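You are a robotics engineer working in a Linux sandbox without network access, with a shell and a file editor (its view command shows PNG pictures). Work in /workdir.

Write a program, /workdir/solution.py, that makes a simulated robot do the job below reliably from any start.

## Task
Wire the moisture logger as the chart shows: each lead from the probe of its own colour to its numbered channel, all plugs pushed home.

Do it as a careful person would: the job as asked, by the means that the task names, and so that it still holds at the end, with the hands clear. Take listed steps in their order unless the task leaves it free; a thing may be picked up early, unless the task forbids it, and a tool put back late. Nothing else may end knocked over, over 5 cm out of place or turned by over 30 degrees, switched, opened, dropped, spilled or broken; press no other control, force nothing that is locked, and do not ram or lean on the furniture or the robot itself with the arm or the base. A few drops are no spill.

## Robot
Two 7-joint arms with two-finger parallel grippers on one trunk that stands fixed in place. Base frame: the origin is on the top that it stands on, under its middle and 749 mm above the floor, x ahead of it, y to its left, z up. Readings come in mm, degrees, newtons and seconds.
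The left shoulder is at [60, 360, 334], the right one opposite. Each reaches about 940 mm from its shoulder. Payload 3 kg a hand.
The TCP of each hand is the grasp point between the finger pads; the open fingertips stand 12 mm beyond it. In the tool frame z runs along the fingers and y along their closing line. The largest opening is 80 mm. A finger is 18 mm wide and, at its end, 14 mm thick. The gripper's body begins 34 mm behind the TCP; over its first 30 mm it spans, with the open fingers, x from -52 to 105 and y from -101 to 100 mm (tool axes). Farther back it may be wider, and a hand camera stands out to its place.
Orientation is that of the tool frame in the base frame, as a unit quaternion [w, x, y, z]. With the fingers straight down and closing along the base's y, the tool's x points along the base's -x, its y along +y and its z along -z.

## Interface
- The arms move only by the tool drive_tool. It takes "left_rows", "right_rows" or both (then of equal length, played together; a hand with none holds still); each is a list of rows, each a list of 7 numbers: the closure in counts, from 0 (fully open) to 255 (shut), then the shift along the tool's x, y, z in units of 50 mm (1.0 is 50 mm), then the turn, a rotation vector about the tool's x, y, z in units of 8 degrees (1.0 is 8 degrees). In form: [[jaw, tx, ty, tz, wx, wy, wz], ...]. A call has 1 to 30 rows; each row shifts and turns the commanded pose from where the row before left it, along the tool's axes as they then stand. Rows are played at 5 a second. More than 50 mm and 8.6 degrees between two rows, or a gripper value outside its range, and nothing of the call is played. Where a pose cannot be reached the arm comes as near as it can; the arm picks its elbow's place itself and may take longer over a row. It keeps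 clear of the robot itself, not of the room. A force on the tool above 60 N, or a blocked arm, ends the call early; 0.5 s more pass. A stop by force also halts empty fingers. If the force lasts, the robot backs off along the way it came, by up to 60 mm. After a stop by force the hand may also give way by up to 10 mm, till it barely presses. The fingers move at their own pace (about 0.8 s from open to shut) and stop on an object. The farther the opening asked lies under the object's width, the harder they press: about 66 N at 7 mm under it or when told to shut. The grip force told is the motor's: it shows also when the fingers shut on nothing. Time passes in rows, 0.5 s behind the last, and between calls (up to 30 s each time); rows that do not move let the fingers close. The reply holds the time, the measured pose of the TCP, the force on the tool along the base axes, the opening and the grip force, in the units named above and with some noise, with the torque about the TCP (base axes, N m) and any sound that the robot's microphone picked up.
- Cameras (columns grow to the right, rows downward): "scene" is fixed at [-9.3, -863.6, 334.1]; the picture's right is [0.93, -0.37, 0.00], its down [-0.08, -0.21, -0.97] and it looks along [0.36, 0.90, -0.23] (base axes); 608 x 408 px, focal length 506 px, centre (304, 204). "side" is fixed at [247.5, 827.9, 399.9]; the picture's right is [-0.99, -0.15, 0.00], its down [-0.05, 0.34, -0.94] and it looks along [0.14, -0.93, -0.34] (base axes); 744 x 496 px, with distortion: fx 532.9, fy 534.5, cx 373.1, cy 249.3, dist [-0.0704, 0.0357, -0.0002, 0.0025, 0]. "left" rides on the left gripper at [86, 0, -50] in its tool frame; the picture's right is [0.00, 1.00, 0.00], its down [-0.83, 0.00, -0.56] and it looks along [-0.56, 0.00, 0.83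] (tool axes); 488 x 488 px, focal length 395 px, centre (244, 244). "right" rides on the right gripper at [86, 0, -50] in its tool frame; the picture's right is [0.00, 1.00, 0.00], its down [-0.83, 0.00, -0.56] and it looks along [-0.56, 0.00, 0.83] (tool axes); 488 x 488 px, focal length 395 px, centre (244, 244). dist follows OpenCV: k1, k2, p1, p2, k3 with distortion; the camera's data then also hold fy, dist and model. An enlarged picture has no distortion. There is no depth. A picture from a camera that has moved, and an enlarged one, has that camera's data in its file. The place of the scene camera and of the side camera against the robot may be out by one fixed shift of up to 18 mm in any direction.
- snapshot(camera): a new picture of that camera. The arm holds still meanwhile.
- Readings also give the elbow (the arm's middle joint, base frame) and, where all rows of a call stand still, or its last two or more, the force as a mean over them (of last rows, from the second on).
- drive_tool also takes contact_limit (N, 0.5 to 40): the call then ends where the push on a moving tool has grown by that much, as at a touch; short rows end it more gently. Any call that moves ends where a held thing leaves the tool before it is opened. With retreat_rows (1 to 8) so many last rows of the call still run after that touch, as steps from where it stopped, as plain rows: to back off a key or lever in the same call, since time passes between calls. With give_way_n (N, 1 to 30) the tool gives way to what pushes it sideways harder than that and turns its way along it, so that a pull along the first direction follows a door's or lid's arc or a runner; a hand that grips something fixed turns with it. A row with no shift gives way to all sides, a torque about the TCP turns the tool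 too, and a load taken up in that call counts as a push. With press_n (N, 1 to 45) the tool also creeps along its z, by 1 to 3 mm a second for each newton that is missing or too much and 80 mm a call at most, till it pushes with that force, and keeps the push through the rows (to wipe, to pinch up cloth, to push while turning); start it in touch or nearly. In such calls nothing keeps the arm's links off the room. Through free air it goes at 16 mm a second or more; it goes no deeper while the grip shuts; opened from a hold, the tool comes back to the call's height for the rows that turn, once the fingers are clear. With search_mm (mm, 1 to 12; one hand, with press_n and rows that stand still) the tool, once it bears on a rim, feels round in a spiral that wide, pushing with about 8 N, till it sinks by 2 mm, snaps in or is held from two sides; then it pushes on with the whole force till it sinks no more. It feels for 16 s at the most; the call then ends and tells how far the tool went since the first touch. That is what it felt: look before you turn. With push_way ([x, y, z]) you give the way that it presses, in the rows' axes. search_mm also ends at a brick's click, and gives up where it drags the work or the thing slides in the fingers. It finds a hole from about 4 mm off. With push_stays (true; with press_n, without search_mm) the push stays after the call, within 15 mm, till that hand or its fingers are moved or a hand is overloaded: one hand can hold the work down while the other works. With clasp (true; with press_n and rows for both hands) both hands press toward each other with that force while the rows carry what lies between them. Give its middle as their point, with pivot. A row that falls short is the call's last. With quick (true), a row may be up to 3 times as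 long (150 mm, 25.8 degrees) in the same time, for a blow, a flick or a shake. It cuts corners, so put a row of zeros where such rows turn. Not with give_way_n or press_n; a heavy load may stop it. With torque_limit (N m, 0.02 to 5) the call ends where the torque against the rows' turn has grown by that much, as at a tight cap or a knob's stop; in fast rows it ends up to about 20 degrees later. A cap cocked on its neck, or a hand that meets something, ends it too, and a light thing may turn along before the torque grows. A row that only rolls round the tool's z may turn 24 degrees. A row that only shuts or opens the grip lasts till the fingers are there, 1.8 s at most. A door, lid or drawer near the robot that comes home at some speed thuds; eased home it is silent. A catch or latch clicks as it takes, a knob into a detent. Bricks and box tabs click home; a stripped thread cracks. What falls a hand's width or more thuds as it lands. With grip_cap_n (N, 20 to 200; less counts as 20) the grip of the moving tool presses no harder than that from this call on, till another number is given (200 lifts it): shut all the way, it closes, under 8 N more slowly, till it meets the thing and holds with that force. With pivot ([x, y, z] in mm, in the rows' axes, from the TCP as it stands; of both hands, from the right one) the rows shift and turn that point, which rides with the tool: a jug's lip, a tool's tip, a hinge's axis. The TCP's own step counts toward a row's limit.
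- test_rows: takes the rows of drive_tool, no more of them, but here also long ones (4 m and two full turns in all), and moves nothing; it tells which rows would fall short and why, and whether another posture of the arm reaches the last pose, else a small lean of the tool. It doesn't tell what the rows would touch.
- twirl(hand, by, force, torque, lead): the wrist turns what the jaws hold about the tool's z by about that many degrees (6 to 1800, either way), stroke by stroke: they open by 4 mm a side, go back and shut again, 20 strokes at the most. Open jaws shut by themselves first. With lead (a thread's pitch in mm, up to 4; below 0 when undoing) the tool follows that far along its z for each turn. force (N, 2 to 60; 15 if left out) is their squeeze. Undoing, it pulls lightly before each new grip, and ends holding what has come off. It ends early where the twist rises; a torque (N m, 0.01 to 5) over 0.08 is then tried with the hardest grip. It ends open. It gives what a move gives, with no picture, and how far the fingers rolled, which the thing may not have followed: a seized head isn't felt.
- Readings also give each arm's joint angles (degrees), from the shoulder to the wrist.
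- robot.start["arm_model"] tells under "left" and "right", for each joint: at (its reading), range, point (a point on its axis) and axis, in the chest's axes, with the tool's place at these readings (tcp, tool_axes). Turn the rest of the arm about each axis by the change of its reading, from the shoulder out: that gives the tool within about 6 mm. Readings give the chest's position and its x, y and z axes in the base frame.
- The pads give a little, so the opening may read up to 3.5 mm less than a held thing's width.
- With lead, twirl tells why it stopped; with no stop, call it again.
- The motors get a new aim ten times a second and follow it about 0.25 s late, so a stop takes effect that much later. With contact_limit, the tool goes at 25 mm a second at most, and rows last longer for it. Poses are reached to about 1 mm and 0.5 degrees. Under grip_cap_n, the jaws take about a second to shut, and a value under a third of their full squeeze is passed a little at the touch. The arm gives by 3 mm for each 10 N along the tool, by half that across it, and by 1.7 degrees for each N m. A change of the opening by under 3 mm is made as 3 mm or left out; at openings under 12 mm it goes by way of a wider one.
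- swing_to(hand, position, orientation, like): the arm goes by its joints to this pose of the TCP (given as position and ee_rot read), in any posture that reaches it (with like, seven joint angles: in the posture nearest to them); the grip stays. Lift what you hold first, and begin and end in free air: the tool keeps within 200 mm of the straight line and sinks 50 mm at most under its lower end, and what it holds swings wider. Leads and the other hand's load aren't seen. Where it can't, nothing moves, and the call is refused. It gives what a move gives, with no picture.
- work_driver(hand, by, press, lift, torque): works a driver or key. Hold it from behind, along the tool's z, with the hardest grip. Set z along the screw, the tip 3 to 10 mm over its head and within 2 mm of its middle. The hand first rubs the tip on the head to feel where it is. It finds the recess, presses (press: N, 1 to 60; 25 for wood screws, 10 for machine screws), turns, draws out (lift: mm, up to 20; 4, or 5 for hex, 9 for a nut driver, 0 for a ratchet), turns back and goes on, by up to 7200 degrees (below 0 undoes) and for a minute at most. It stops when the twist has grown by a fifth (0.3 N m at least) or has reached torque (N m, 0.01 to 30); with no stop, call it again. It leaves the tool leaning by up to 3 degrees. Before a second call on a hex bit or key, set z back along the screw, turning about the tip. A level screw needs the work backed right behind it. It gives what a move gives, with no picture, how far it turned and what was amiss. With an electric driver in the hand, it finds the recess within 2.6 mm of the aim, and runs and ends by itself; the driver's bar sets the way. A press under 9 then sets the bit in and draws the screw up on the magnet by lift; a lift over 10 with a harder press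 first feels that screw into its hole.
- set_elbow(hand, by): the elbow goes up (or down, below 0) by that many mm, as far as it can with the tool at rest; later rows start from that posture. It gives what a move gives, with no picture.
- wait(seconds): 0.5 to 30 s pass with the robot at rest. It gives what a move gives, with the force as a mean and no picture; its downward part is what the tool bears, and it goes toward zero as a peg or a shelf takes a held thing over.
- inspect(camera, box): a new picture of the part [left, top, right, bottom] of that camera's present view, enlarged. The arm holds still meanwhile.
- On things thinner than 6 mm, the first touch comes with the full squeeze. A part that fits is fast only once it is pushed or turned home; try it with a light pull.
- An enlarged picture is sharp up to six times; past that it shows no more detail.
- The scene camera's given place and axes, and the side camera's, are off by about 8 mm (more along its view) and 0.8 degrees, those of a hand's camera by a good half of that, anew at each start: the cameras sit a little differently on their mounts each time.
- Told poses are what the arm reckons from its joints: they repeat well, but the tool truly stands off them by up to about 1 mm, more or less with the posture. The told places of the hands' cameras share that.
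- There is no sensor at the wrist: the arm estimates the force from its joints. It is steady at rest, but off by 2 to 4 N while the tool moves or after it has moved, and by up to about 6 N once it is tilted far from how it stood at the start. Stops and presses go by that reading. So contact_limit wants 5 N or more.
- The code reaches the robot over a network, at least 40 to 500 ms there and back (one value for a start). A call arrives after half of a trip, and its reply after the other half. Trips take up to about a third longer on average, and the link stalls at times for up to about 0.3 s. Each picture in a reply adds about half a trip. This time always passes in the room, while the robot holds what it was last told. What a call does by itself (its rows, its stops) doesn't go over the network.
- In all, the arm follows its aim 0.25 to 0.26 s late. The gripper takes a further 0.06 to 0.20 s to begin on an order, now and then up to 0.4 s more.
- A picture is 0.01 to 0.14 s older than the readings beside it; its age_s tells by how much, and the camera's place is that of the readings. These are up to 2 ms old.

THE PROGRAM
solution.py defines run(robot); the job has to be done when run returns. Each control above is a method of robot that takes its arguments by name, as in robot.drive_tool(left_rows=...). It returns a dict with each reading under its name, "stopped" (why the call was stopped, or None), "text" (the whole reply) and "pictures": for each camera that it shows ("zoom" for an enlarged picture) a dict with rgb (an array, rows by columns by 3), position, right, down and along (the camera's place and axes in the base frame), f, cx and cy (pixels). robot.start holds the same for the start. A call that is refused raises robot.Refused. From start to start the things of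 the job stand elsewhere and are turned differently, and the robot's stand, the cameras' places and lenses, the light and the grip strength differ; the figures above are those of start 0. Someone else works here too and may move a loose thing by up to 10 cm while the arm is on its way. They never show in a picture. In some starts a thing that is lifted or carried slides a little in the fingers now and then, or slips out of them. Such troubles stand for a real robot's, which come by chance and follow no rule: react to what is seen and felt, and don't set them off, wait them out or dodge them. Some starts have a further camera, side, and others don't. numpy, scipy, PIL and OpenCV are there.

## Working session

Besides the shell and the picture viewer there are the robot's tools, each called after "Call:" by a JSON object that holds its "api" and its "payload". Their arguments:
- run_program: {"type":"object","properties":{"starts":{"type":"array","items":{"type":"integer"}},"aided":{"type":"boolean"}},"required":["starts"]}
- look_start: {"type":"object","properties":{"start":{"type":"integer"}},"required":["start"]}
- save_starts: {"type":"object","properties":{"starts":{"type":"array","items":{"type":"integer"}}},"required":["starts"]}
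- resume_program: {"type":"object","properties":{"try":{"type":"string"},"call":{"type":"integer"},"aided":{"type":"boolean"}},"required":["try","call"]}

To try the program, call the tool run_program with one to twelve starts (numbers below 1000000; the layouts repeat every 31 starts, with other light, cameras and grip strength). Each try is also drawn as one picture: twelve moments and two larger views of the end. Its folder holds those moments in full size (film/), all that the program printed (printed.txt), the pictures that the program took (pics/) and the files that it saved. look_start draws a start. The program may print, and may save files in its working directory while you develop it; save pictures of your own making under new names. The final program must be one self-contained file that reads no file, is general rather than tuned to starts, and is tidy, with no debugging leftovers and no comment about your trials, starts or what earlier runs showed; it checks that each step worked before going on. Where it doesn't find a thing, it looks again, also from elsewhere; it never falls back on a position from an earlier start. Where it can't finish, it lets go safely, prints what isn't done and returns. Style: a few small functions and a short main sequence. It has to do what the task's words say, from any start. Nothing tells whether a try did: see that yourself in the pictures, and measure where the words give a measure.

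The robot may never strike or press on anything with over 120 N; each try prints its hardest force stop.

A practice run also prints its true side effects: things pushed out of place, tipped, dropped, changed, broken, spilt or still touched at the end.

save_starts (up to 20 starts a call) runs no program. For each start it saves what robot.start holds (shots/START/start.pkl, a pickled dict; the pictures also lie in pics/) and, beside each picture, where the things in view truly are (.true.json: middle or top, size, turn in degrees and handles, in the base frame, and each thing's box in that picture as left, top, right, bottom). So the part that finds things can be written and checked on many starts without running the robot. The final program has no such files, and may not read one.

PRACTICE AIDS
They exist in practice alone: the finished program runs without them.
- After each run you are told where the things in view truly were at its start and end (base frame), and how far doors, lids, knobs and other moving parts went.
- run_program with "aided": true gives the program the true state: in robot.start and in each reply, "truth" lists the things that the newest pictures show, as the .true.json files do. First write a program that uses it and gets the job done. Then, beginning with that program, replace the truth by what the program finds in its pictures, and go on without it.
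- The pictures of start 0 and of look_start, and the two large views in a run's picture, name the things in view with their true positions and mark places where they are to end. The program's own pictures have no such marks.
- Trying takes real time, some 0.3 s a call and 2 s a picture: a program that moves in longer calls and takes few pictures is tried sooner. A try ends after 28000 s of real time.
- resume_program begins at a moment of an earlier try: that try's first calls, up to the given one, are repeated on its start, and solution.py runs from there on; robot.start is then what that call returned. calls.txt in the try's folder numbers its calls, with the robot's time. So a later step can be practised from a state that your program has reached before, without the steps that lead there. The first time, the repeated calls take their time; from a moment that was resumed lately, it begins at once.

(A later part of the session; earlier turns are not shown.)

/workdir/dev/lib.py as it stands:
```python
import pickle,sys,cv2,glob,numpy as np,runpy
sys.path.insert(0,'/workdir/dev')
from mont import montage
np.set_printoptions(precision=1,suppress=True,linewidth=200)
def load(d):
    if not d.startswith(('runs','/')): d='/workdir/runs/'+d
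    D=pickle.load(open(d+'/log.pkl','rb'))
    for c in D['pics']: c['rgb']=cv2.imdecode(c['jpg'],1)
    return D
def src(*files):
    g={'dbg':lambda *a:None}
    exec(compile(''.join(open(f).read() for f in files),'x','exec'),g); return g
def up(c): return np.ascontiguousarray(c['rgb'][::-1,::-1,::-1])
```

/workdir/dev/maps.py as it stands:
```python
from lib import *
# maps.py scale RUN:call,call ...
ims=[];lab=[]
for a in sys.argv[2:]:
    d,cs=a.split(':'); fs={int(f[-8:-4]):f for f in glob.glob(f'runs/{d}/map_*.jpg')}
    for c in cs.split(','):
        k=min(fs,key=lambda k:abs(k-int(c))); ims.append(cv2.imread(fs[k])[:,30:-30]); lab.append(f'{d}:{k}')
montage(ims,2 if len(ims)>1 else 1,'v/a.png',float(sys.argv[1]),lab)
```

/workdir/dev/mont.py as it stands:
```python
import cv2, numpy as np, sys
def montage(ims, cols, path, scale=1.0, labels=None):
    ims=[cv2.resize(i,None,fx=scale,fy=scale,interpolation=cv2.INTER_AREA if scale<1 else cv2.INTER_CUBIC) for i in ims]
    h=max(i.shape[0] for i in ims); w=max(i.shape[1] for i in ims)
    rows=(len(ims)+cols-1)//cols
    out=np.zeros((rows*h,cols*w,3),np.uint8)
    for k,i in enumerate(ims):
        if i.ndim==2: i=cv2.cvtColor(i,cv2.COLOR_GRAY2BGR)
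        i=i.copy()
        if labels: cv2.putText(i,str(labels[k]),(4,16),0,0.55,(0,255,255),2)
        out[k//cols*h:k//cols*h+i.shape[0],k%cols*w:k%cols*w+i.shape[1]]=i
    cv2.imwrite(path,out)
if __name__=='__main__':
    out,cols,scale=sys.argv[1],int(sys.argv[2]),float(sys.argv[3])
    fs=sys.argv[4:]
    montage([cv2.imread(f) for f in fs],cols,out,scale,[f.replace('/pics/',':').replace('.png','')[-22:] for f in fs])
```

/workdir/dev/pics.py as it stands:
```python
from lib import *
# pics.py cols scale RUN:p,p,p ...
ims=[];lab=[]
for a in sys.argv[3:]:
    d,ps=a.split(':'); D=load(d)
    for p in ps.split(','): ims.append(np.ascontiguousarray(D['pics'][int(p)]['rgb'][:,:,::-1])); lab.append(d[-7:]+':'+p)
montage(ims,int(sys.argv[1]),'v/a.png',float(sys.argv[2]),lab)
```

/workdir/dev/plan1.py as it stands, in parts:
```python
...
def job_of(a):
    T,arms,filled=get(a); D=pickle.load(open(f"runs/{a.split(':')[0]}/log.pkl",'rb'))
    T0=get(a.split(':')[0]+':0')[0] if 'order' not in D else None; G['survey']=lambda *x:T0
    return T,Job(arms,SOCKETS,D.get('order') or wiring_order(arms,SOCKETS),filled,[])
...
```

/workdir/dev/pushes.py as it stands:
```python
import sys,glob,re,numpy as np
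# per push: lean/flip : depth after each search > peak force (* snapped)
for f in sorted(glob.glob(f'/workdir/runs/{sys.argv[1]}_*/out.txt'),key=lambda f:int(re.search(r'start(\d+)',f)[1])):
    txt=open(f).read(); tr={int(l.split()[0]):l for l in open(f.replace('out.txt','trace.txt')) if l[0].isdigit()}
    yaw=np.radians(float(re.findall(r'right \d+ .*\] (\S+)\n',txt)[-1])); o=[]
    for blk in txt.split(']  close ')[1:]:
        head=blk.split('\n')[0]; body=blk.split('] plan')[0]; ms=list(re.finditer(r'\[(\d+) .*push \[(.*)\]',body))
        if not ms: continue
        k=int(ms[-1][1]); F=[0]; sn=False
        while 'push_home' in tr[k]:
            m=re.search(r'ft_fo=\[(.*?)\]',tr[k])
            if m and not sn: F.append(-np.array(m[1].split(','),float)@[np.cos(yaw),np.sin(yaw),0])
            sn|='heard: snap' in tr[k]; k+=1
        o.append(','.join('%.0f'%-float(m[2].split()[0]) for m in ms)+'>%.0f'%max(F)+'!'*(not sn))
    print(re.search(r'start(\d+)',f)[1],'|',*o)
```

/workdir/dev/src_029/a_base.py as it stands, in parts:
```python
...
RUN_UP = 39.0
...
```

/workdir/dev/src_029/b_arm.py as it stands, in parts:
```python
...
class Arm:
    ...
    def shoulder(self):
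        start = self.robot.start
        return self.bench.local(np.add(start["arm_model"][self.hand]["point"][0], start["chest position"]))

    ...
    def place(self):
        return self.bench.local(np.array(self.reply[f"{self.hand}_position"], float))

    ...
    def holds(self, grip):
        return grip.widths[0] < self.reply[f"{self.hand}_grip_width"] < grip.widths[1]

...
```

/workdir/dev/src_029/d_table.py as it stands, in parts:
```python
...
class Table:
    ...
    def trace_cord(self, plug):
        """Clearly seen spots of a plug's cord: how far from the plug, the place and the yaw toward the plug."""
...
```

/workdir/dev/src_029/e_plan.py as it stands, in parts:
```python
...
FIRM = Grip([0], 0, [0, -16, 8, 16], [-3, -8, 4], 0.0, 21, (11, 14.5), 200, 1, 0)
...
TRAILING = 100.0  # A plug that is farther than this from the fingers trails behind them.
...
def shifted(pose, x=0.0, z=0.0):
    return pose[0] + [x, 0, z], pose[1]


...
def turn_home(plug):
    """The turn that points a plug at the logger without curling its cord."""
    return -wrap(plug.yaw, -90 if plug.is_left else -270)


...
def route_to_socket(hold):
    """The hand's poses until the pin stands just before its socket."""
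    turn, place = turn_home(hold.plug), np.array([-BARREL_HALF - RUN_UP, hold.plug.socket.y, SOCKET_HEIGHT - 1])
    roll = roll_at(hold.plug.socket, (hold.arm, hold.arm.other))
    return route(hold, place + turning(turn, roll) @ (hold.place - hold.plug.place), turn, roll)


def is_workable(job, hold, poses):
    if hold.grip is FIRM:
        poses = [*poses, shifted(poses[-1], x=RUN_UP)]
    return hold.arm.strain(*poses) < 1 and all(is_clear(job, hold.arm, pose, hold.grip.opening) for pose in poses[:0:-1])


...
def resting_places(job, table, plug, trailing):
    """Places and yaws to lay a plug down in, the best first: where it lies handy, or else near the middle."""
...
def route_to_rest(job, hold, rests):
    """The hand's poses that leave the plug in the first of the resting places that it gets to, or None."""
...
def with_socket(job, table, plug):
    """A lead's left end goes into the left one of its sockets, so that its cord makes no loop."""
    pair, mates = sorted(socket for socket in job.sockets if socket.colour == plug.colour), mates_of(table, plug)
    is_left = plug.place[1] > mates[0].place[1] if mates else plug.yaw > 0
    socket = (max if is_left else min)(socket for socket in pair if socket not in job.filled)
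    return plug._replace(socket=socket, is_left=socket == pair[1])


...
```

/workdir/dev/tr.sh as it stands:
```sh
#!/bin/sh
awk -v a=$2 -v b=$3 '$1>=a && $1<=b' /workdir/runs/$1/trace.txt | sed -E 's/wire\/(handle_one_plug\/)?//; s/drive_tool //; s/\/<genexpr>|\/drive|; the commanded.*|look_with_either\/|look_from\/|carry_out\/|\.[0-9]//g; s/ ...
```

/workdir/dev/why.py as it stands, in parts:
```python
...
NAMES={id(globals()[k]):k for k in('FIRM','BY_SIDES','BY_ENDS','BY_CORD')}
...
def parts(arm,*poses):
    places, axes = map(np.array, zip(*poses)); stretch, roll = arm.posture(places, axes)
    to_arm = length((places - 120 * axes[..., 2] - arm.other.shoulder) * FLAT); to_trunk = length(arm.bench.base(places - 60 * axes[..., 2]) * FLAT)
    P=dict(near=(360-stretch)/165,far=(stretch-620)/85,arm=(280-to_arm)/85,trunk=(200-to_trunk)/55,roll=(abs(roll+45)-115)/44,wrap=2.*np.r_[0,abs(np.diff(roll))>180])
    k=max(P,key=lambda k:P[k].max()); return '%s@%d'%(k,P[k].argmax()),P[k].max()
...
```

View /workdir/v/a.png

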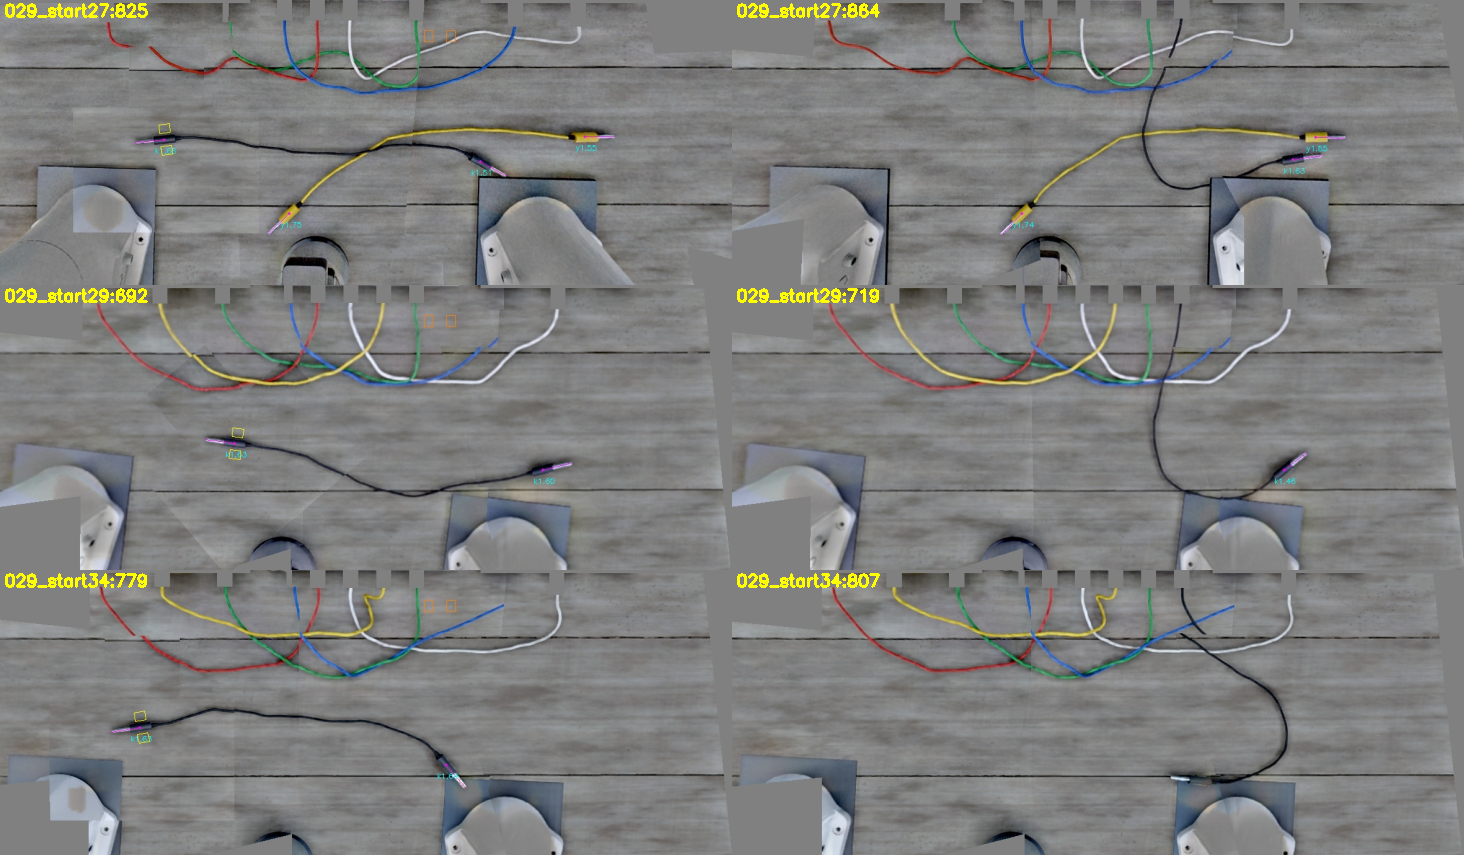

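```bash
cd /workdir && cat > dev/why2.py <<'EOF'
from plan1 import *
# why2.py RUN:call:colour
for a in sys.argv[1:]:
    T,job=job_of(a); print(a,[x.shoulder[:2].round() for x in job.arms])
    for p in T.plugs:
        if 'rygbwk'[p.colour]!=a.split(':')[2]: continue
        p=with_socket(job,T,p); C=Counter(); R={t:resting_places(job,T,p,t) for t in (False,True)}
        print(' plug',p.place.round(),round(p.yaw),p.socket.y,'turn',round(turn_home(p)),'rests',len(R[False]),len(R[True]),'cord',*['%d(%d,%d)'%(b,*q[:2]) for b,q,y in T.trace_cord(p)])
        for h in holds(job,T,p):
            if h.grip is FIRM:
                r=route_to_socket(h); w,v=parts(h.arm,*r,shifted(r[-1],x=RUN_UP)); why='%s'%w if v>=1 else 'ok' if is_workable(job,h,r) else 'unclear'
            else: why='ok' if route_to_rest(job,h,R[h.behind>TRAILING][::4]) else 'no'
            C[NAMES[id(h.grip)]+str(h.behind or ''),h.arm.hand[0],why]+=1
        print('  ',*['%s %s %s x%d;'%(*k,v) for k,v in sorted(C.items())])
EOF
python3 dev/why2.py 029_start27:864:k 029_start29:719:k 029_start27:820:k 029_start29:688:k 029_start34:775:k
```

```text
029_start27:864:k [array([-369.,  439.]), array([-388., -280.])]
 plug [-258. -317.    6.] -82 -400 turn 82 rests 300 231 cord 45(-265,-272) 60(-271,-258) 75(-278,-245) 90(-283,-231) 105(-285,-216) 120(-289,-202) 135(-295,-188) 150(-299,-174) 165(-302,-159) 180(-304,-144) 195(-303,-129) 210(-298,-115) 225(-290,-103) 240(-278,-93) 255(-265,-86) 270(-251,-80) 285(-237,-76) 300(-222,-74) 315(-207,-75) 330(-193,-78) 345(-178,-81) 360(-163,-85) 375(-149,-90) 390(-136,-98)
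   BY_CORD225 l no x1; BY_CORD240 l no x2; BY_CORD255 l no x2; BY_CORD270 l no x2; BY_CORD270 r no x2; BY_CORD285 l no x2; BY_CORD285 r no x2; BY_CORD330 l no x2; BY_CORD330 r no x2; BY_CORD345 l no x2; BY_CORD345 r no x2; BY_CORD360 l no x2; BY_CORD360 r no x2; BY_ENDS r no x4;
029_start29:719:k [array([-364.,  485.]), array([-449., -230.])]
 plug [-300. -300.    6.] -53 -400 turn 53 rests 300 100 cord 75(-340,-238) 90(-344,-223) 105(-345,-208) 120(-345,-193) 135(-344,-178) 150(-340,-164) 165(-336,-150) 180(-331,-136)
   BY_ENDS l no x5; BY_ENDS r no x3; BY_SIDES r no x5;
029_start27:820:k [array([-369.,  439.]), array([-388., -280.])]
 plug [-226.  326.    6.] 97 -120 turn -97 rests 300 292 cord 45(-222,280) 60(-222,265) 75(-223,250) 90(-225,236) 105(-227,221) 120(-228,206) 135(-232,191) 150(-235,177) 165(-237,162) 180(-239,147) 195(-241,132) 210(-244,117) 225(-246,102) 240(-246,87) 255(-247,72) 270(-247,57) 285(-248,43) 300(-249,28) 315(-247,13) 330(-244,-1) 345(-241,-16) 360(-237,-30) 375(-235,-45) 390(-234,-60)
   BY_CORD105 l ok x1; BY_CORD105 r ok x2; BY_CORD120 l ok x1; BY_CORD120 r ok x2; BY_CORD135 l ok x1; BY_CORD135 r ok x2; BY_CORD150 l ok x1; BY_CORD150 r ok x2; BY_CORD165 l ok x1; BY_CORD165 r ok x2; BY_CORD180 l ok x1; BY_CORD180 r ok x2; BY_CORD195 l ok x1; BY_CORD195 r ok x2; BY_CORD210 l ok x1; BY_CORD210 r ok x2; BY_CORD225 l ok x1; BY_CORD225 r ok x2; BY_CORD240 l ok x2; BY_CORD240 r ok x2; BY_CORD255 l ok x2; BY_CORD255 r ok x2; BY_CORD270 l ok x2; BY_CORD270 r ok x2; BY_CORD45 r ok x2; BY_CORD60 r ok x2; BY_CORD75 r ok x2; BY_CORD90 l ok x1; BY_CORD90 r ok x2; BY_ENDS l ok x4; BY_ENDS r ok x12; BY_SIDES l ok x6; BY_SIDES r ok x6; FIRM r ok x2; FIRM r roll@1 x1; FIRM r unclear x3;
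 plug [-261. -185.    6.] -119 -400 turn 119 rests 300 228 cord 45(-241,-144) 60(-238,-129) 75(-236,-114) 90(-235,-99) 105(-234,-84) 120(-233,-69) 135(-234,-54) 150(-235,-39) 165(-238,-25) 180(-242,-11) 195(-245,3) 210(-248,18) 225(-249,33) 240(-248,48) 255(-247,63) 270(-247,78) 285(-247,93) 300(-246,108) 315(-243,123) 330(-240,137) 345(-239,152) 360(-237,167) 375(-234,182) 390(-230,196)
   BY_CORD240 l ok x2; BY_CORD240 r ok x2; BY_CORD255 l ok x2; BY_CORD255 r ok x2; BY_CORD270 l ok x2; BY_CORD270 r ok x2; BY_CORD285 l ok x2; BY_CORD285 r ok x2; BY_CORD300 l no x1; BY_CORD300 l ok x1; BY_CORD300 r ok x2; BY_CORD315 l ok x1; BY_CORD315 r ok x2; BY_CORD330 l ok x1; BY_CORD330 r ok x2; BY_CORD345 l no x1; BY_CORD345 r ok x2; BY_CORD360 l no x1; BY_CORD360 r ok x2; BY_CORD375 l no x1; BY_CORD375 r ok x2; BY_CORD390 l no x1; BY_CORD390 r ok x2; BY_CORD45 l ok x1; BY_CORD60 l ok x2; BY_CORD75 l no x1; BY_CORD75 l ok x1; BY_ENDS l ok x2; BY_ENDS r ok x2; BY_SIDES l ok x4; BY_SIDES r ok x3; FIRM l far@10 x1;
029_start29:688:k [array([-364.,  485.]), array([-449., -230.])]
 plug [-255.  211.    6.] 84 -120 turn -84 rests 300 300 cord 45(-260,166) 60(-262,151) 75(-264,137) 90(-268,122) 105(-271,107) 165(-295,53) 180(-302,39) 240(-328,-14) 255(-332,-28) 270(-334,-43) 285(-337,-58) 300(-340,-72) 315(-339,-87) 330(-335,-102) 345(-332,-116) 360(-327,-131) 375(-324,-145) 390(-321,-160)
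   BY_CORD105 l ok x1; BY_CORD105 r no x1; BY_CORD105 r ok x1; BY_CORD165 l ok x1; BY_CORD165 r no x2; BY_CORD180 l ok x1; BY_CORD180 r no x2; BY_CORD240 l ok x1; BY_CORD240 r no x2; BY_CORD255 l no x2; BY_CORD270 l no x2; BY_CORD285 l no x1; BY_CORD45 l ok x1; BY_CORD45 r ok x2; BY_CORD60 l ok x2; BY_CORD60 r ok x2; BY_CORD75 l ok x1; BY_CORD75 r ok x2; BY_CORD90 l ok x1; BY_CORD90 r ok x2; BY_ENDS l ok x40; BY_ENDS r ok x40; BY_SIDES l no x4; BY_SIDES l ok x35; BY_SIDES r no x3; BY_SIDES r ok x54; FIRM l ok x4; FIRM l unclear x8; FIRM l wrap@5 x4; FIRM r ok x4; FIRM r roll@1 x3; FIRM r unclear x17;
 plug [-299. -286.    6.] -77 -400 turn 77 rests 300 100 cord 45(-309,-242) 60(-313,-228) 75(-315,-213) 90(-317,-198) 105(-319,-183) 120(-320,-168) 135(-322,-153) 150(-325,-138) 165(-330,-124) 180(-333,-110) 195(-337,-95) 210(-340,-80) 240(-336,-51) 255(-332,-36) 270(-330,-21) 345(-299,45)
   BY_CORD240 l ok x2; BY_CORD255 l ok x2; BY_CORD270 l ok x2; BY_CORD345 l ok x1; BY_CORD345 r ok x2; BY_ENDS l no x5; BY_ENDS r no x4; BY_SIDES r no x1;
029_start34:775:k [array([-402.,  495.]), array([-440., -224.])]
 plug [-254.  364.    6.] 99 -120 turn -99 rests 300 300 cord 45(-247,319) 60(-243,304) 75(-238,290) 90(-234,275) 105(-229,261) 120(-225,247) 135(-225,232) 150(-226,217) 165(-227,202) 180(-229,187) 195(-233,172) 210(-236,158) 225(-236,143) 240(-236,128) 255(-237,113) 270(-238,98) 285(-240,83) 300(-242,68) 315(-244,53) 330(-244,38) 345(-244,23) 360(-244,8) 375(-246,-6) 390(-249,-20)
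   BY_CORD105 l ok x2; BY_CORD105 r ok x1; BY_CORD120 l ok x2; BY_CORD120 r ok x1; BY_CORD135 l ok x1; BY_CORD135 r no x1; BY_CORD135 r ok x1; BY_CORD150 l ok x1; BY_CORD150 r no x1; BY_CORD150 r ok x1; BY_CORD165 l ok x1; BY_CORD165 r ok x2; BY_CORD180 l ok x1; BY_CORD180 r ok x2; BY_CORD195 l ok x1; BY_CORD195 r ok x2; BY_CORD210 l ok x1; BY_CORD210 r ok x2; BY_CORD225 l ok x1; BY_CORD225 r ok x1; BY_CORD240 l ok x2; BY_CORD240 r ok x1; BY_CORD255 l ok x1; BY_CORD255 r ok x1; BY_CORD270 l ok x1; BY_CORD270 r ok x1; BY_CORD285 l ok x1; BY_CORD285 r no x1; BY_CORD285 r ok x1; BY_CORD300 l ok x1; BY_CORD300 r ok x1; BY_CORD315 l ok x2; BY_CORD315 r ok x1; BY_CORD330 l ok x2; BY_CORD330 r ok x1; BY_CORD345 l ok x2; BY_CORD345 r ok x1; BY_CORD360 l ok x2; BY_CORD360 r no x1; BY_CORD375 l ok x1; BY_CORD375 r no x1; BY_CORD390 l ok x1; BY_CORD390 r no x1; BY_CORD45 r ok x1; BY_CORD60 l ok x2; BY_CORD60 r ok x1; BY_CORD75 l ok x2; BY_CORD75 r ok x1; BY_CORD90 l ok x2; BY_CORD90 r ok x1; BY_ENDS l ok x4; BY_ENDS r ok x24; BY_SIDES l ok x9; BY_SIDES r no x2; BY_SIDES r ok x15; FIRM r ok x2; FIRM r unclear x6;
 plug [-315. -130.    6.] -139 -400 turn 139 rests 174 100 cord 45(-282,-99) 60(-274,-86) 75(-268,-73) 90(-262,-59) 105(-257,-45) 120(-252,-31) 135(-248,-16) 150(-245,-2) 165(-244,12) 180(-244,27) 195(-244,42) 210(-243,57) 225(-241,72) 240(-239,87) 255(-237,102) 270(-237,117) 285(-236,132) 300(-236,147) 315(-235,162) 330(-231,176) 345(-229,191) 360(-227,206) 375(-226,221) 390(-225,236)
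   BY_CORD105 l ok x1; BY_CORD105 r ok x1; BY_CORD120 l ok x1; BY_CORD120 r ok x2; BY_CORD135 l ok x1; BY_CORD135 r ok x1; BY_CORD150 l ok x1; BY_CORD150 r ok x1; BY_CORD165 l ok x2; BY_CORD165 r ok x1; BY_CORD180 l ok x2; BY_CORD180 r ok x1; BY_CORD195 l ok x2; BY_CORD195 r ok x1; BY_CORD210 l ok x1; BY_CORD210 r ok x1; BY_CORD225 l ok x1; BY_CORD225 r ok x1; BY_CORD240 l ok x1; BY_CORD240 r ok x2; BY_CORD255 l ok x1; BY_CORD255 r ok x1; BY_CORD270 l ok x1; BY_CORD270 r ok x1; BY_CORD285 l ok x1; BY_CORD285 r ok x1; BY_CORD300 l ok x1; BY_CORD300 r ok x1; BY_CORD315 l ok x1; BY_CORD315 r ok x2; BY_CORD330 l ok x1; BY_CORD330 r ok x2; BY_CORD345 l ok x1; BY_CORD345 r ok x2; BY_CORD360 l ok x1; BY_CORD360 r ok x2; BY_CORD375 l ok x1; BY_CORD375 r ok x2; BY_CORD390 l no x1; BY_CORD390 r ok x1; BY_CORD45 l ok x1; BY_CORD60 l ok x1; BY_CORD75 l ok x1; BY_CORD90 l ok x1; BY_SIDES l no x2; BY_SIDES l ok x2; BY_SIDES r ok x4; FIRM l far@10 x1;
```

```bash
cd /workdir && grep -E "close|laid|took|NOT|None" runs/029_start27/out.txt | tail -62 | grep -v None | cut -c1-135; grep -n thud runs/029_start27/trace.txt runs/029_start29/trace.txt runs/029_start32/trace.txt | sed -E 's/joint=\S+//; s/wire\/wire_lead\/handle_one_plug//' | cut -c1-260; grep -E "swing_to" runs/029_start27/trace.txt | tail -2 | cut -c1-300
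```

```text
[958 2000s p160]  close 9 3 yellow (-205,-166,-26) BY_ENDS  left lean 18 flip 0 cost 3.1 -> (-215,-120) sock -24
[965 2018s p160]   took [0.2 0.4 0. ] 33.0
[968 2028s p161]   laid True [-0.  -0.4  0.2] 33.0
[985 2062s p165]  close 9 3 yellow (-227,-128,-44) BY_SIDES  left lean 0 flip 0 cost 3.6 -> (-230,0) sock -24
[992 2078s p165]   took [ 0.2 -0.7  4.3] 12.7
[995 2092s p166]   laid True [-0.1 -0.4  1.4] 12.7
[1012 2124s p170]  close 9 3 yellow (-272,-15,-110) BY_ENDS  left lean 0 flip 0 cost 2.6 -> (-230,20) sock -24
[1019 2138s p170]   took [ 0.1 -0.6  1.6] 33.0
[1022 2148s p171]   laid True [-1.2  0.2  1.2] 33.0
[1039 2183s p175]  close 9 3 yellow (-271,11,-115) BY_SIDES  left lean 0 flip 0 cost 3.2 -> (-230,40) sock -24
[1046 2198s p175]   took [ 0.3 -0.   4.2] 12.7
[1049 2209s p176]   laid True [0.7 0.5 1.3] 12.7
[1066 2241s p180]  close 9 3 yellow (-265,33,-121) BY_ENDS  left lean 18 flip 0 cost 2.7 -> (-215,40) sock -24
[1073 2257s p180]   took [ 0.3 -0.7 -0.2] 33.0
[1076 2267s p181]   laid True [ 0.5 -1.8  1.9] 33.0
[1093 2300s p185]  close 9 2 yellow (-251,36,-115) BY_CORD 90 left lean 0 flip 0 cost 4.2 -> (-273,161) sock -24
[1100 2315s p185]   took [-0.6  0.4  0.2] 2.9
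[1104 2334s p186]   laid False [ 0.6  0.4 -0.7] 2.9
[1122 2370s p191]  close 9 2 yellow (-260,-24,-38) BY_SIDES  left lean 0 flip 0 cost 2.9 -> (-245,40) sock -24
[1129 2385s p191]   took [-0.3  0.3  4.2] 12.7
[1132 2397s p192]   laid True [-1.1 -1.1  1.6] 12.7
[1149 2431s p196]  close 9 2 yellow (-424,137,-174) BY_CORD 120 left lean 0 flip 0 cost 5.2 -> (-186,0) sock 310
[1152 2438s p196]   NOT READY
[1152 2438s p196]  close 9 2 yellow (-424,137,-174) BY_CORD 120 left lean 0 flip 180 cost 5.2 -> (-186,0) sock 310
[1154 2443s p196]   NOT READY
[1154 2443s p196]  close 9 2 yellow (-424,137,-174) BY_CORD 135 left lean 0 flip 0 cost 5.2 -> (-173,-7) sock 310
[1160 2457s p196]   took [ 0.2 -0.   0.3] 2.9
[1163 2474s p197]   laid True [ 0.2 -0.7  2.7] 2.9
runs/029_start27/trace.txt:1187:1187 2521.0 drive_tool right wire/wire_lead/survey/look_with_either/look/look_from/set_fingers/drive posit=[223.8,-4.3,343.9] ft_fo=[0.9,0.7,1.4] grip_=79.8  heard: thud, thud, thud
runs/029_start29/trace.txt:234:234 478.6 drive_tool right /carry_out/let_go/set_fingers/drive posit=[354.5,-214.2,89.2] ft_fo=[0.0,0.8,-1.8] grip_=46.9  heard: thud
runs/029_start32/trace.txt:761:761 1754.4 swing_to right wire/wire_lead/survey/look_with_either/look/look_from/swing/swing_once posit=[110.7,16.6,346.4] ft_fo=[0.2,1.0,3.2] grip_=79.9  heard: thud
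1557 2965.6 swing_to right dbg_end/look_with_either/look/look_from/swing/swing_once posit=[393.6,-381.0,333.8] ft_fo=[-0.7,-0.7,0.8] grip_=79.8 joint=[-2.5,-25.1,-0.3,141.5,-1.5,83.4,-3.7]
1562 2971.1 swing_to right park/swing/swing_once posit=[387.2,-316.2,724.0] ft_fo=[-0.7,-0.8,-1.1] grip_=79.8 joint=[6.1,-21.8,0.9,79.9,0.3,121.8,-0.5]
```

```bash
cd /workdir && sed -i "s/print('  ',\*\['%s %s %s x%d;'%(\*k,v) for k,v in sorted(C.items())\])/print('  ',*['%s%s:%s'%(k[0].replace('BY_','').replace('CORD',''),*k[1:]) for k,v in sorted(C.items())][:24])/; s/for b,q,y in T.trace_cord(p)\])/for b,q,y in T.trace_cord(p)][::4])/" dev/why2.py; python3 dev/maps.py 0.62 029_start27:958,1012,1093,1149; cp v/a.png v/b.png; python3 dev/pics.py 5 0.6 029_start27:197,198,199,200,201 029_start29:42,43 029_start32:130,131,132; sh dev/tr.sh 029_start27 1163 1169 150; sh dev/tr.sh 029_start29 230 234 250;  sh dev/tr.sh 029_start32 752 761 170; grep -E "^\[7[0-6]" runs/029_start32/out.txt | cut -c1-130
```

```text
1163 2474 left wire_lead/handle_one_plug/lay_down/move posit=[268,-82,9] ft_fo=[1,1,6] grip_=2 joint=[29,35,28,133,-48,22,-108]
1164 2475 left wire_lead/handle_one_plug/let_go/set_fingers posit=[268,-82,10] ft_fo=[0,-0,1] grip_=16 joint=[29,35,29,133,-48,22,-108]
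1165 2477 left wire_lead/handle_one_plug/let_go/move posit=[268,-82,35] ft_fo=[1,-0,0] grip_=16 joint=[25,31,33,134,-44,24,-112]
1166 2478 left wire_lead/handle_one_plug/let_go/set_fingers posit=[268,-82,35] ft_fo=[1,-0,0] grip_=46 joint=[25,31,33,134,-44,24,-112]
1167 2491 left wire_lead/handle_one_plug/let_go/rise/move posit=[267,-80,333] ft_fo=[2,-2,-0] grip_=46 joint=[6,-18,54,129,16,62,-156]
1168 2494 swing_to left wire_lead/survey/look/swing/swing_once posit=[343,-213,333] ft_fo=[2,-2,-1] grip_=46 joint=[45,19,16,92,8,73,-35]
1169 2495 left wire_lead/survey/look/set_fingers posit=[343,-213,333] ft_fo=[2,-2,-1] grip_=79 joint=[45,19,16,92,8,73,-35]
230 465 right wire_lead/handle_one_plug/move posit=[452,-307,26] ft_fo=[-0,0,-1] grip_=32 joint=[-45,29,39,146,-117,18,108]
231 476 right wire_lead/handle_one_plug/lay_down/move posit=[354,-214,89] ft_fo=[0,0,-2] grip_=32 joint=[-53,4,67,163,-100,10,118] right hand out of reach, approached as far as the arm can: row 11 (row 11: the arm would meet the robot's body; short b
232 477 right wire_lead/handle_one_plug/lay_down/move posit=[354,-214,89] ft_fo=[0,0,-1] grip_=32 joint=[-53,4,67,163,-100,10,118] right hand out of reach, approached as far as the arm can: row 1 (row 1: the arm would meet the robot's body; short by 
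233 477 snapshot None wire_lead/handle_one_plug/lay_down/dbg_snap  pic 44
234 478 right wire_lead/handle_one_plug/let_go/set_fingers posit=[354,-214,89] ft_fo=[0,0,-1] grip_=46 joint=[-53,4,67,163,-100,10,118] heard: thud
752 1730 right wire_lead/handle_one_plug/let_go/move posit=[465,122,76] ft_fo=[-0,0,1] grip_=22 joint=[50,36,3,104,-26,44,-61]
753 1731 right wire_lead/handle_one_plug/let_go/set_fingers posit=[465,122,75] ft_fo=[-0,0,1] grip_=52 joint=[50,36,3,104,-26,44,-61]
754 1742 right wire_lead/handle_one_plug/let_go/rise/move posit=[465,122,336] ft_fo=[-0,-0,-0] grip_=52 joint=[47,16,8,96,-19,72,-71]
755 1745 swing_to right wire_lead/survey/look/swing/swing_once posit=[377,195,336] ft_fo=[-1,0,0] grip_=52 joint=[55,8,3,111,3,46,11]
756 1746 right wire_lead/survey/look/set_fingers posit=[377,196,335] ft_fo=[-1,0,0] grip_=79 joint=[56,8,3,110,3,46,11]
757 1746 snapshot None wire_lead/survey/look/look_from  pic 133
758 1749 swing_to right wire_lead/survey/look/swing/swing_once posit=[344,213,346] ft_fo=[0,-0,0] grip_=79 joint=[52,40,11,56,5,111,20]
759 1750 right wire_lead/survey/look/set_fingers posit=[344,213,345] ft_fo=[0,-0,0] grip_=79 joint=[52,40,11,56,5,111,20]
760 1750 snapshot None wire_lead/survey/look/look_from  pic 134
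761 1754 swing_to right wire_lead/survey/look/swing/swing_once posit=[110,16,346] ft_fo=[0,1,3] grip_=79 joint=[94,-12,-19,128,13,92,29] heard: thud
[76 127s p15] chart 0.15495933006726081 0.3428735329104914
[715 1664s p132]   press -4.7 [-50.  -2.   0.] False
[742 1713s p132]   press -12.7 [-26.  -0.  -0.] True
[763 1756s p135] plan 6 6 black (-13,372,-95) BY_ENDS  left lean 18 flip 0 cost 3.6 -> (-204,136) sock -400
```

View /workdir/v/b.png

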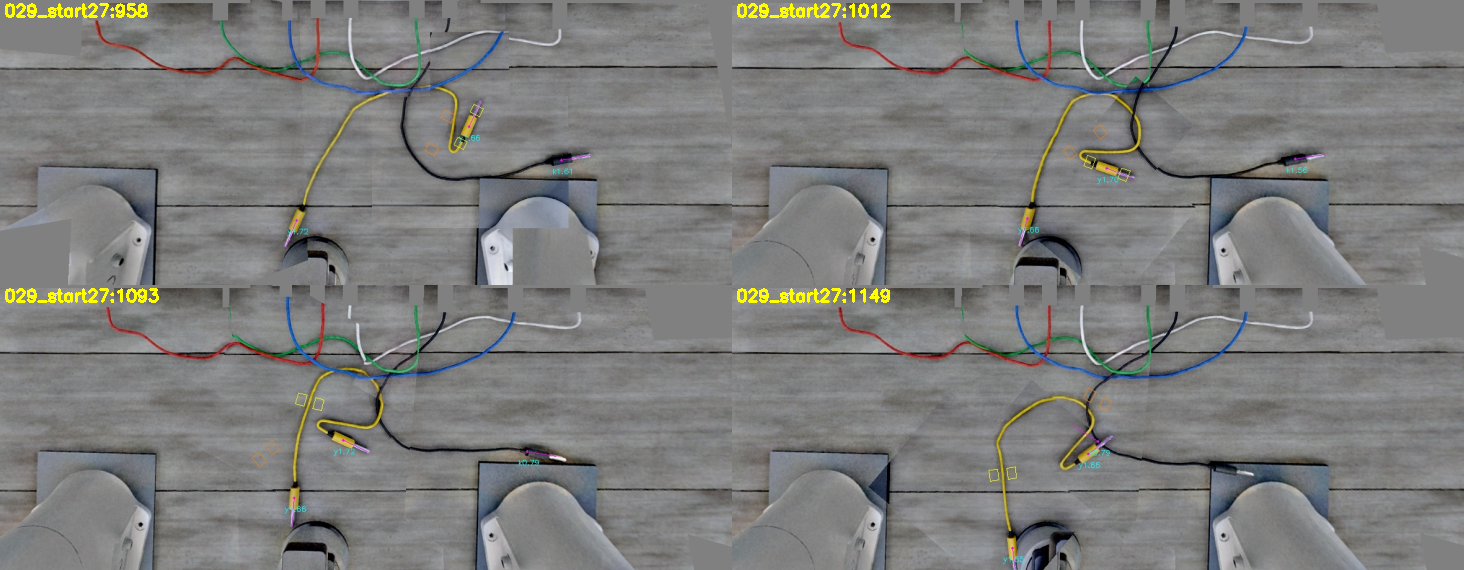

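View /workdir/v/a.png

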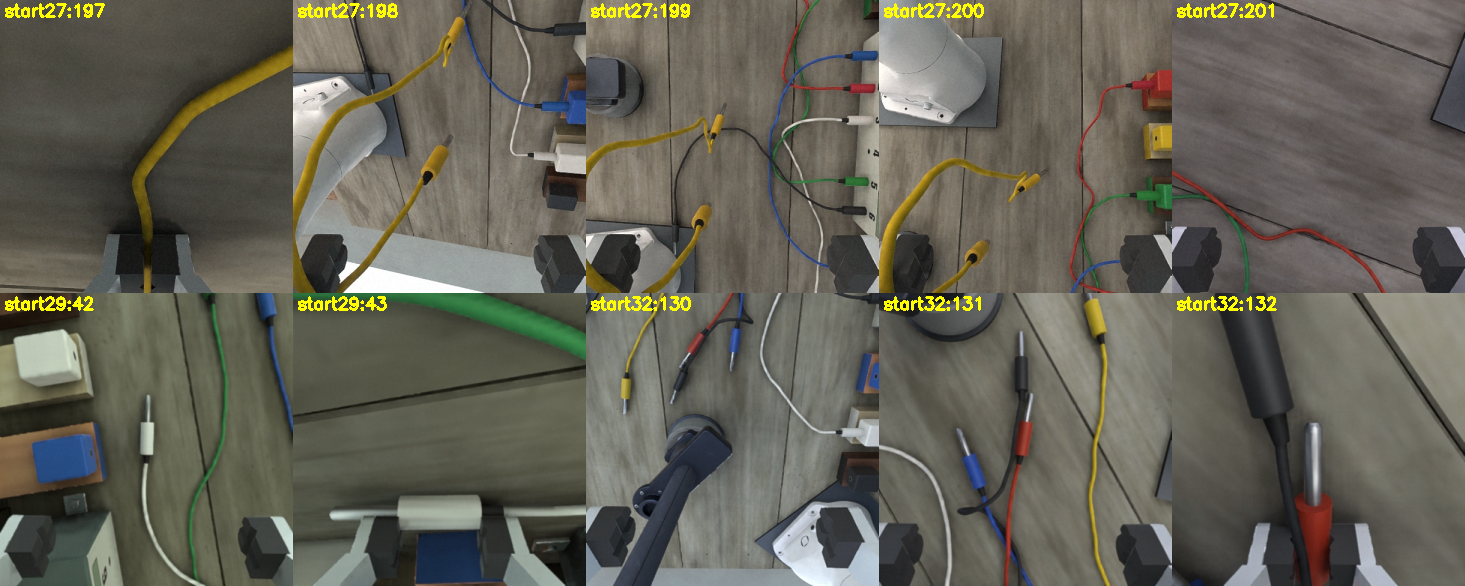

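```bash
cd /workdir && python3 dev/why2.py 029_start32:257:k 029_start32:1098:k; python3 dev/maps.py 0.62 029_start32:180,222,257 029_start51:886; python3 dev/pushes.py 029 | tail -12 | cut -c1-200; sh dev/tr.sh 029_start26 660 703 140 | sed -E 's/wire_lead\/handle_one_plug\/push_home\///; s/joint.*//' | awk 'NR%3==1'
```

```text
029_start32:257:k [array([-499.,  -59.]), array([  24., -554.])]
 plug [-280. -250.    6.] -110 -400 turn 110 rests 300 300 cord 45(-264,-207)
  
029_start32:1098:k [array([-499.,  -59.]), array([  24., -554.])]
 plug [-246.   -4.    6.] -42 -400 turn 42 rests 100 100 cord
   ENDSl:no ENDSl:ok ENDSr:no ENDSr:ok SIDESl:no SIDESl:ok SIDESr:no SIDESr:ok FIRMl:near@2 FIRMl:wrap@4 FIRMr:unclear FIRMr:wrap@6
26 | 8>19 12>18 12>25 10>22 22,16,-1>2 12>32 12>16 11>26 9>18 12>50! -1>1 -1>1
27 | 11>16 11>28 12>23 11>20 10>14 12>24 13>16 10>19 11>27
28 | 10>28 13>26 12>32 12>24 12>24 9>28 10>25 13>24 12>27 10>19 12>22 10>22
29 | 9>15 1>2 11>13 10>21 1>1 8>13 8>11 0>0 2>2 10>13 -0>1
30 | -2>1 1>1 -0>0 -0>2 -0>2 -3>2 -1>1 0>2 -1>0 -2>2 0>2 1>0
32 | 9>24 11>33 23,11>17 9>22 10>18 11>52 11>23 10>19 12>25 12>26 9>20
34 | -1>3 -1>2 1>1 0>2 -1>2 0>1 -0>2 -0>5 21,0>1 0>2 -2>2
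36 | 19,11>25 0>2 10>19 10>22 10>25 7>16 9>13 -0>2 7>17 7>13 10>28 6>11
41 | 11>29 12>34 11>23 14>18 11>21 21,11>32 11>33 11>21 23,16,12>24 12>27 13>30 11>31
48 | 21,8>15 12>25 11>20 12>20 12>22 9>15 0>3 12>33 19,13>30 10>16 10>18 10>17
51 | 15>47 12>37 12>39 13>39 20,17,11>37 12>34 13>40 12>34 15,11>34 29,2>48! 12>29 12>33 10>29
56 | 11>36 13>28 10>28 20,12>29 11>28 11>26 15,12>31 10>16 13>32 11>28 12>30 13>30
660 1503 left enter posit=[450,-238,49] ft_fo=[-1,-1,-3] grip_=12 
663 1509 left press/bear posit=[450,-238,49] ft_fo=[-16,3,0] grip_=12 
666 1514 left press/bear posit=[458,-238,49] ft_fo=[-14,-3,-2] grip_=12 
669 1519 left press/bear posit=[459,-238,49] ft_fo=[-26,-0,-1] grip_=12 
672 1524 left press/bear posit=[460,-238,49] ft_fo=[-40,1,0] grip_=12 
675 1529 left press/bear posit=[460,-238,49] ft_fo=[-40,-3,-4] grip_=12 
678 1534 left press/bear posit=[460,-238,49] ft_fo=[-26,-4,-4] grip_=12 
681 1539 left press/bear posit=[459,-238,49] ft_fo=[-10,-5,-4] grip_=12 
684 1544 left press/bear posit=[459,-238,49] ft_fo=[-3,-4,-3] grip_=12 
687 1548 left set_fingers posit=[459,-238,48] ft_fo=[0,-3,-2] grip_=21 
690 1554 left press_from_behind/press/bear posit=[425,-238,48] ft_fo=[-0,-0,-2] grip_=6 
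693 1559 left press_from_behind/press/bear posit=[429,-239,49] ft_fo=[-8,0,-1] grip_=4 
696 1564 left press_from_behind/press/bear posit=[430,-239,48] ft_fo=[-22,0,-0] grip_=4 
699 1569 left press_from_behind/press/bear posit=[430,-239,49] ft_fo=[-36,0,-0] grip_=4 
702 1574 left press_from_behind/press/bear posit=[430,-239,49] ft_fo=[-46,0,-1] grip_=4 
```

View /workdir/v/a.png

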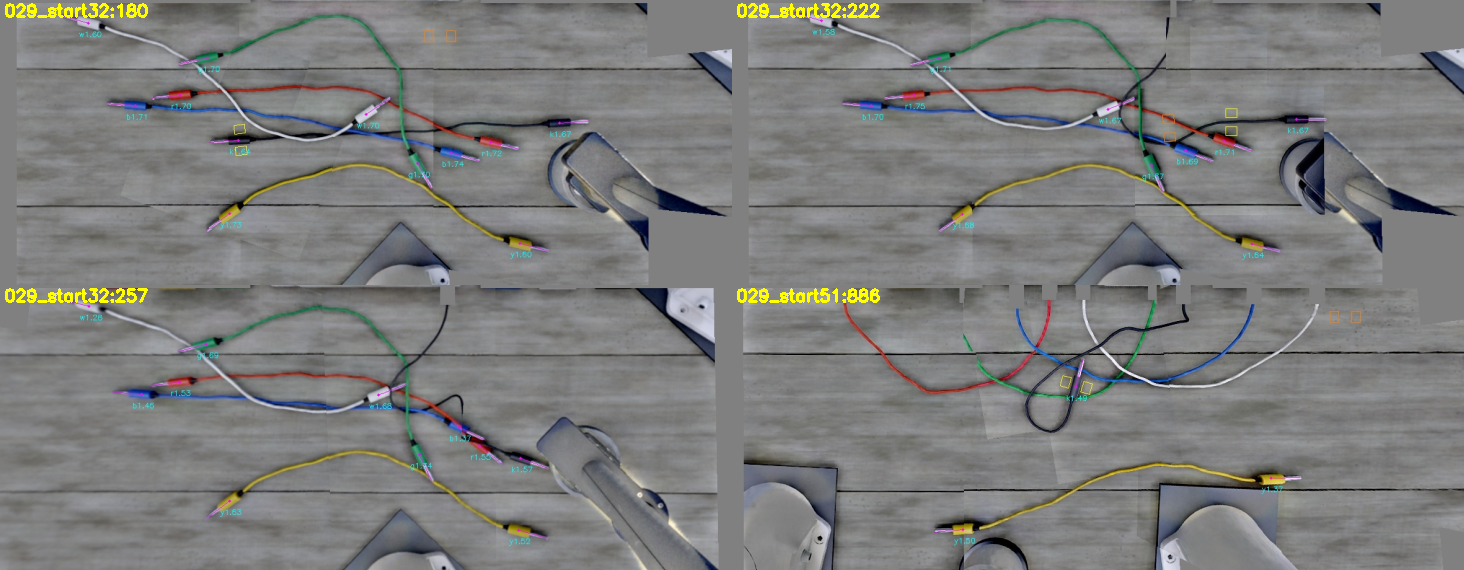

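```bash
cd /workdir && python3 - <<'EOF'
import sys; sys.path.insert(0,'dev')
from lib import *
D=load('029_start26'); P=D['pics']; print(len(P))
e=up(P[-1]); 
montage([up(P[99]),up(P[100]),e,cv2.resize(e[120:280,40:200],(488,488),interpolation=cv2.INTER_CUBIC)],4,'v/a.png',0.75,['99','100','end','zoom'])
EOF
grep -B1 -E " ck -2[12]" runs/029_start26/out.txt; grep " ck .* False" runs/029_start26/out.txt; sh dev/tr.sh 029_start26 659 674 240 | sed -E 's/wire_lead\/handle_one_plug\/push_home\///; s/joint=\S+//'; awk '$1>=659 && $1<=674' runs/029_start26/trace.txt | grep -o "posit=\S*" | xargs
```

```text
124
[1123 2526s p120]   press -13.1 [-43.   2.   0.] False
[1134 2544s p120]   ck -219 True 5.4
[963 2177s p120]   ck -400 False 21.4
659 1499 left wire_lead/handle_one_plug/push_home posit=[423,-239,49] ft_fo=[0,-0,-1] grip_=12 
660 1503 left enter posit=[450,-238,49] ft_fo=[-1,-1,-3] grip_=12  the left tool went since the first touch: [16, 0, 0] stopped in row 2 (left hand): it sank and bears again, 
661 1505 left press/bear posit=[450,-238,49] ft_fo=[-6,1,-1] grip_=12 
662 1507 left press/bear posit=[450,-238,49] ft_fo=[-12,1,-0] grip_=12 
663 1509 left press/bear posit=[450,-238,49] ft_fo=[-16,3,0] grip_=12 
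664 1510 left press/bear posit=[452,-238,49] ft_fo=[-18,0,-1] grip_=12 
665 1512 left press/bear posit=[456,-238,49] ft_fo=[-13,-3,-2] grip_=12 
666 1514 left press/bear posit=[458,-238,49] ft_fo=[-14,-3,-2] grip_=12 
667 1516 left press/bear posit=[458,-238,49] ft_fo=[-19,0,1] grip_=12 
668 1517 left press/bear posit=[459,-238,49] ft_fo=[-24,2,1] grip_=12 
669 1519 left press/bear posit=[459,-238,49] ft_fo=[-26,-0,-1] grip_=12 
670 1521 left press/bear posit=[459,-238,49] ft_fo=[-33,3,0] grip_=12 
671 1522 left press/bear posit=[460,-238,49] ft_fo=[-35,0,-0] grip_=12 
672 1524 left press/bear posit=[460,-238,49] ft_fo=[-40,1,0] grip_=12 
673 1526 left press/bear posit=[460,-238,49] ft_fo=[-45,2,-0] grip_=12 
674 1527 left press/bear posit=[460,-238,49] ft_fo=[-50,2,1] grip_=12 
posit=[423.2,-239.6,49.7] posit=[450.4,-238.8,49.6] posit=[450.4,-238.8,49.6] posit=[450.4,-238.9,49.6] posit=[450.8,-238.8,49.4] posit=[452.3,-238.6,49.7] posit=[456.4,-238.4,49.7] posit=[458.3,-238.2,49.6] posit=[458.8,-238.3,49.5] posit=[459.3,-238.3,49.6] posit=[459.8,-238.2,49.6] posit=[459.9,-238.4,49.5] posit=[460.0,-238.4,49.5] posit=[460.1,-238.4,49.5] posit=[460.2,-238.4,49.5] posit=[460.3,-238.3,49.5]
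```

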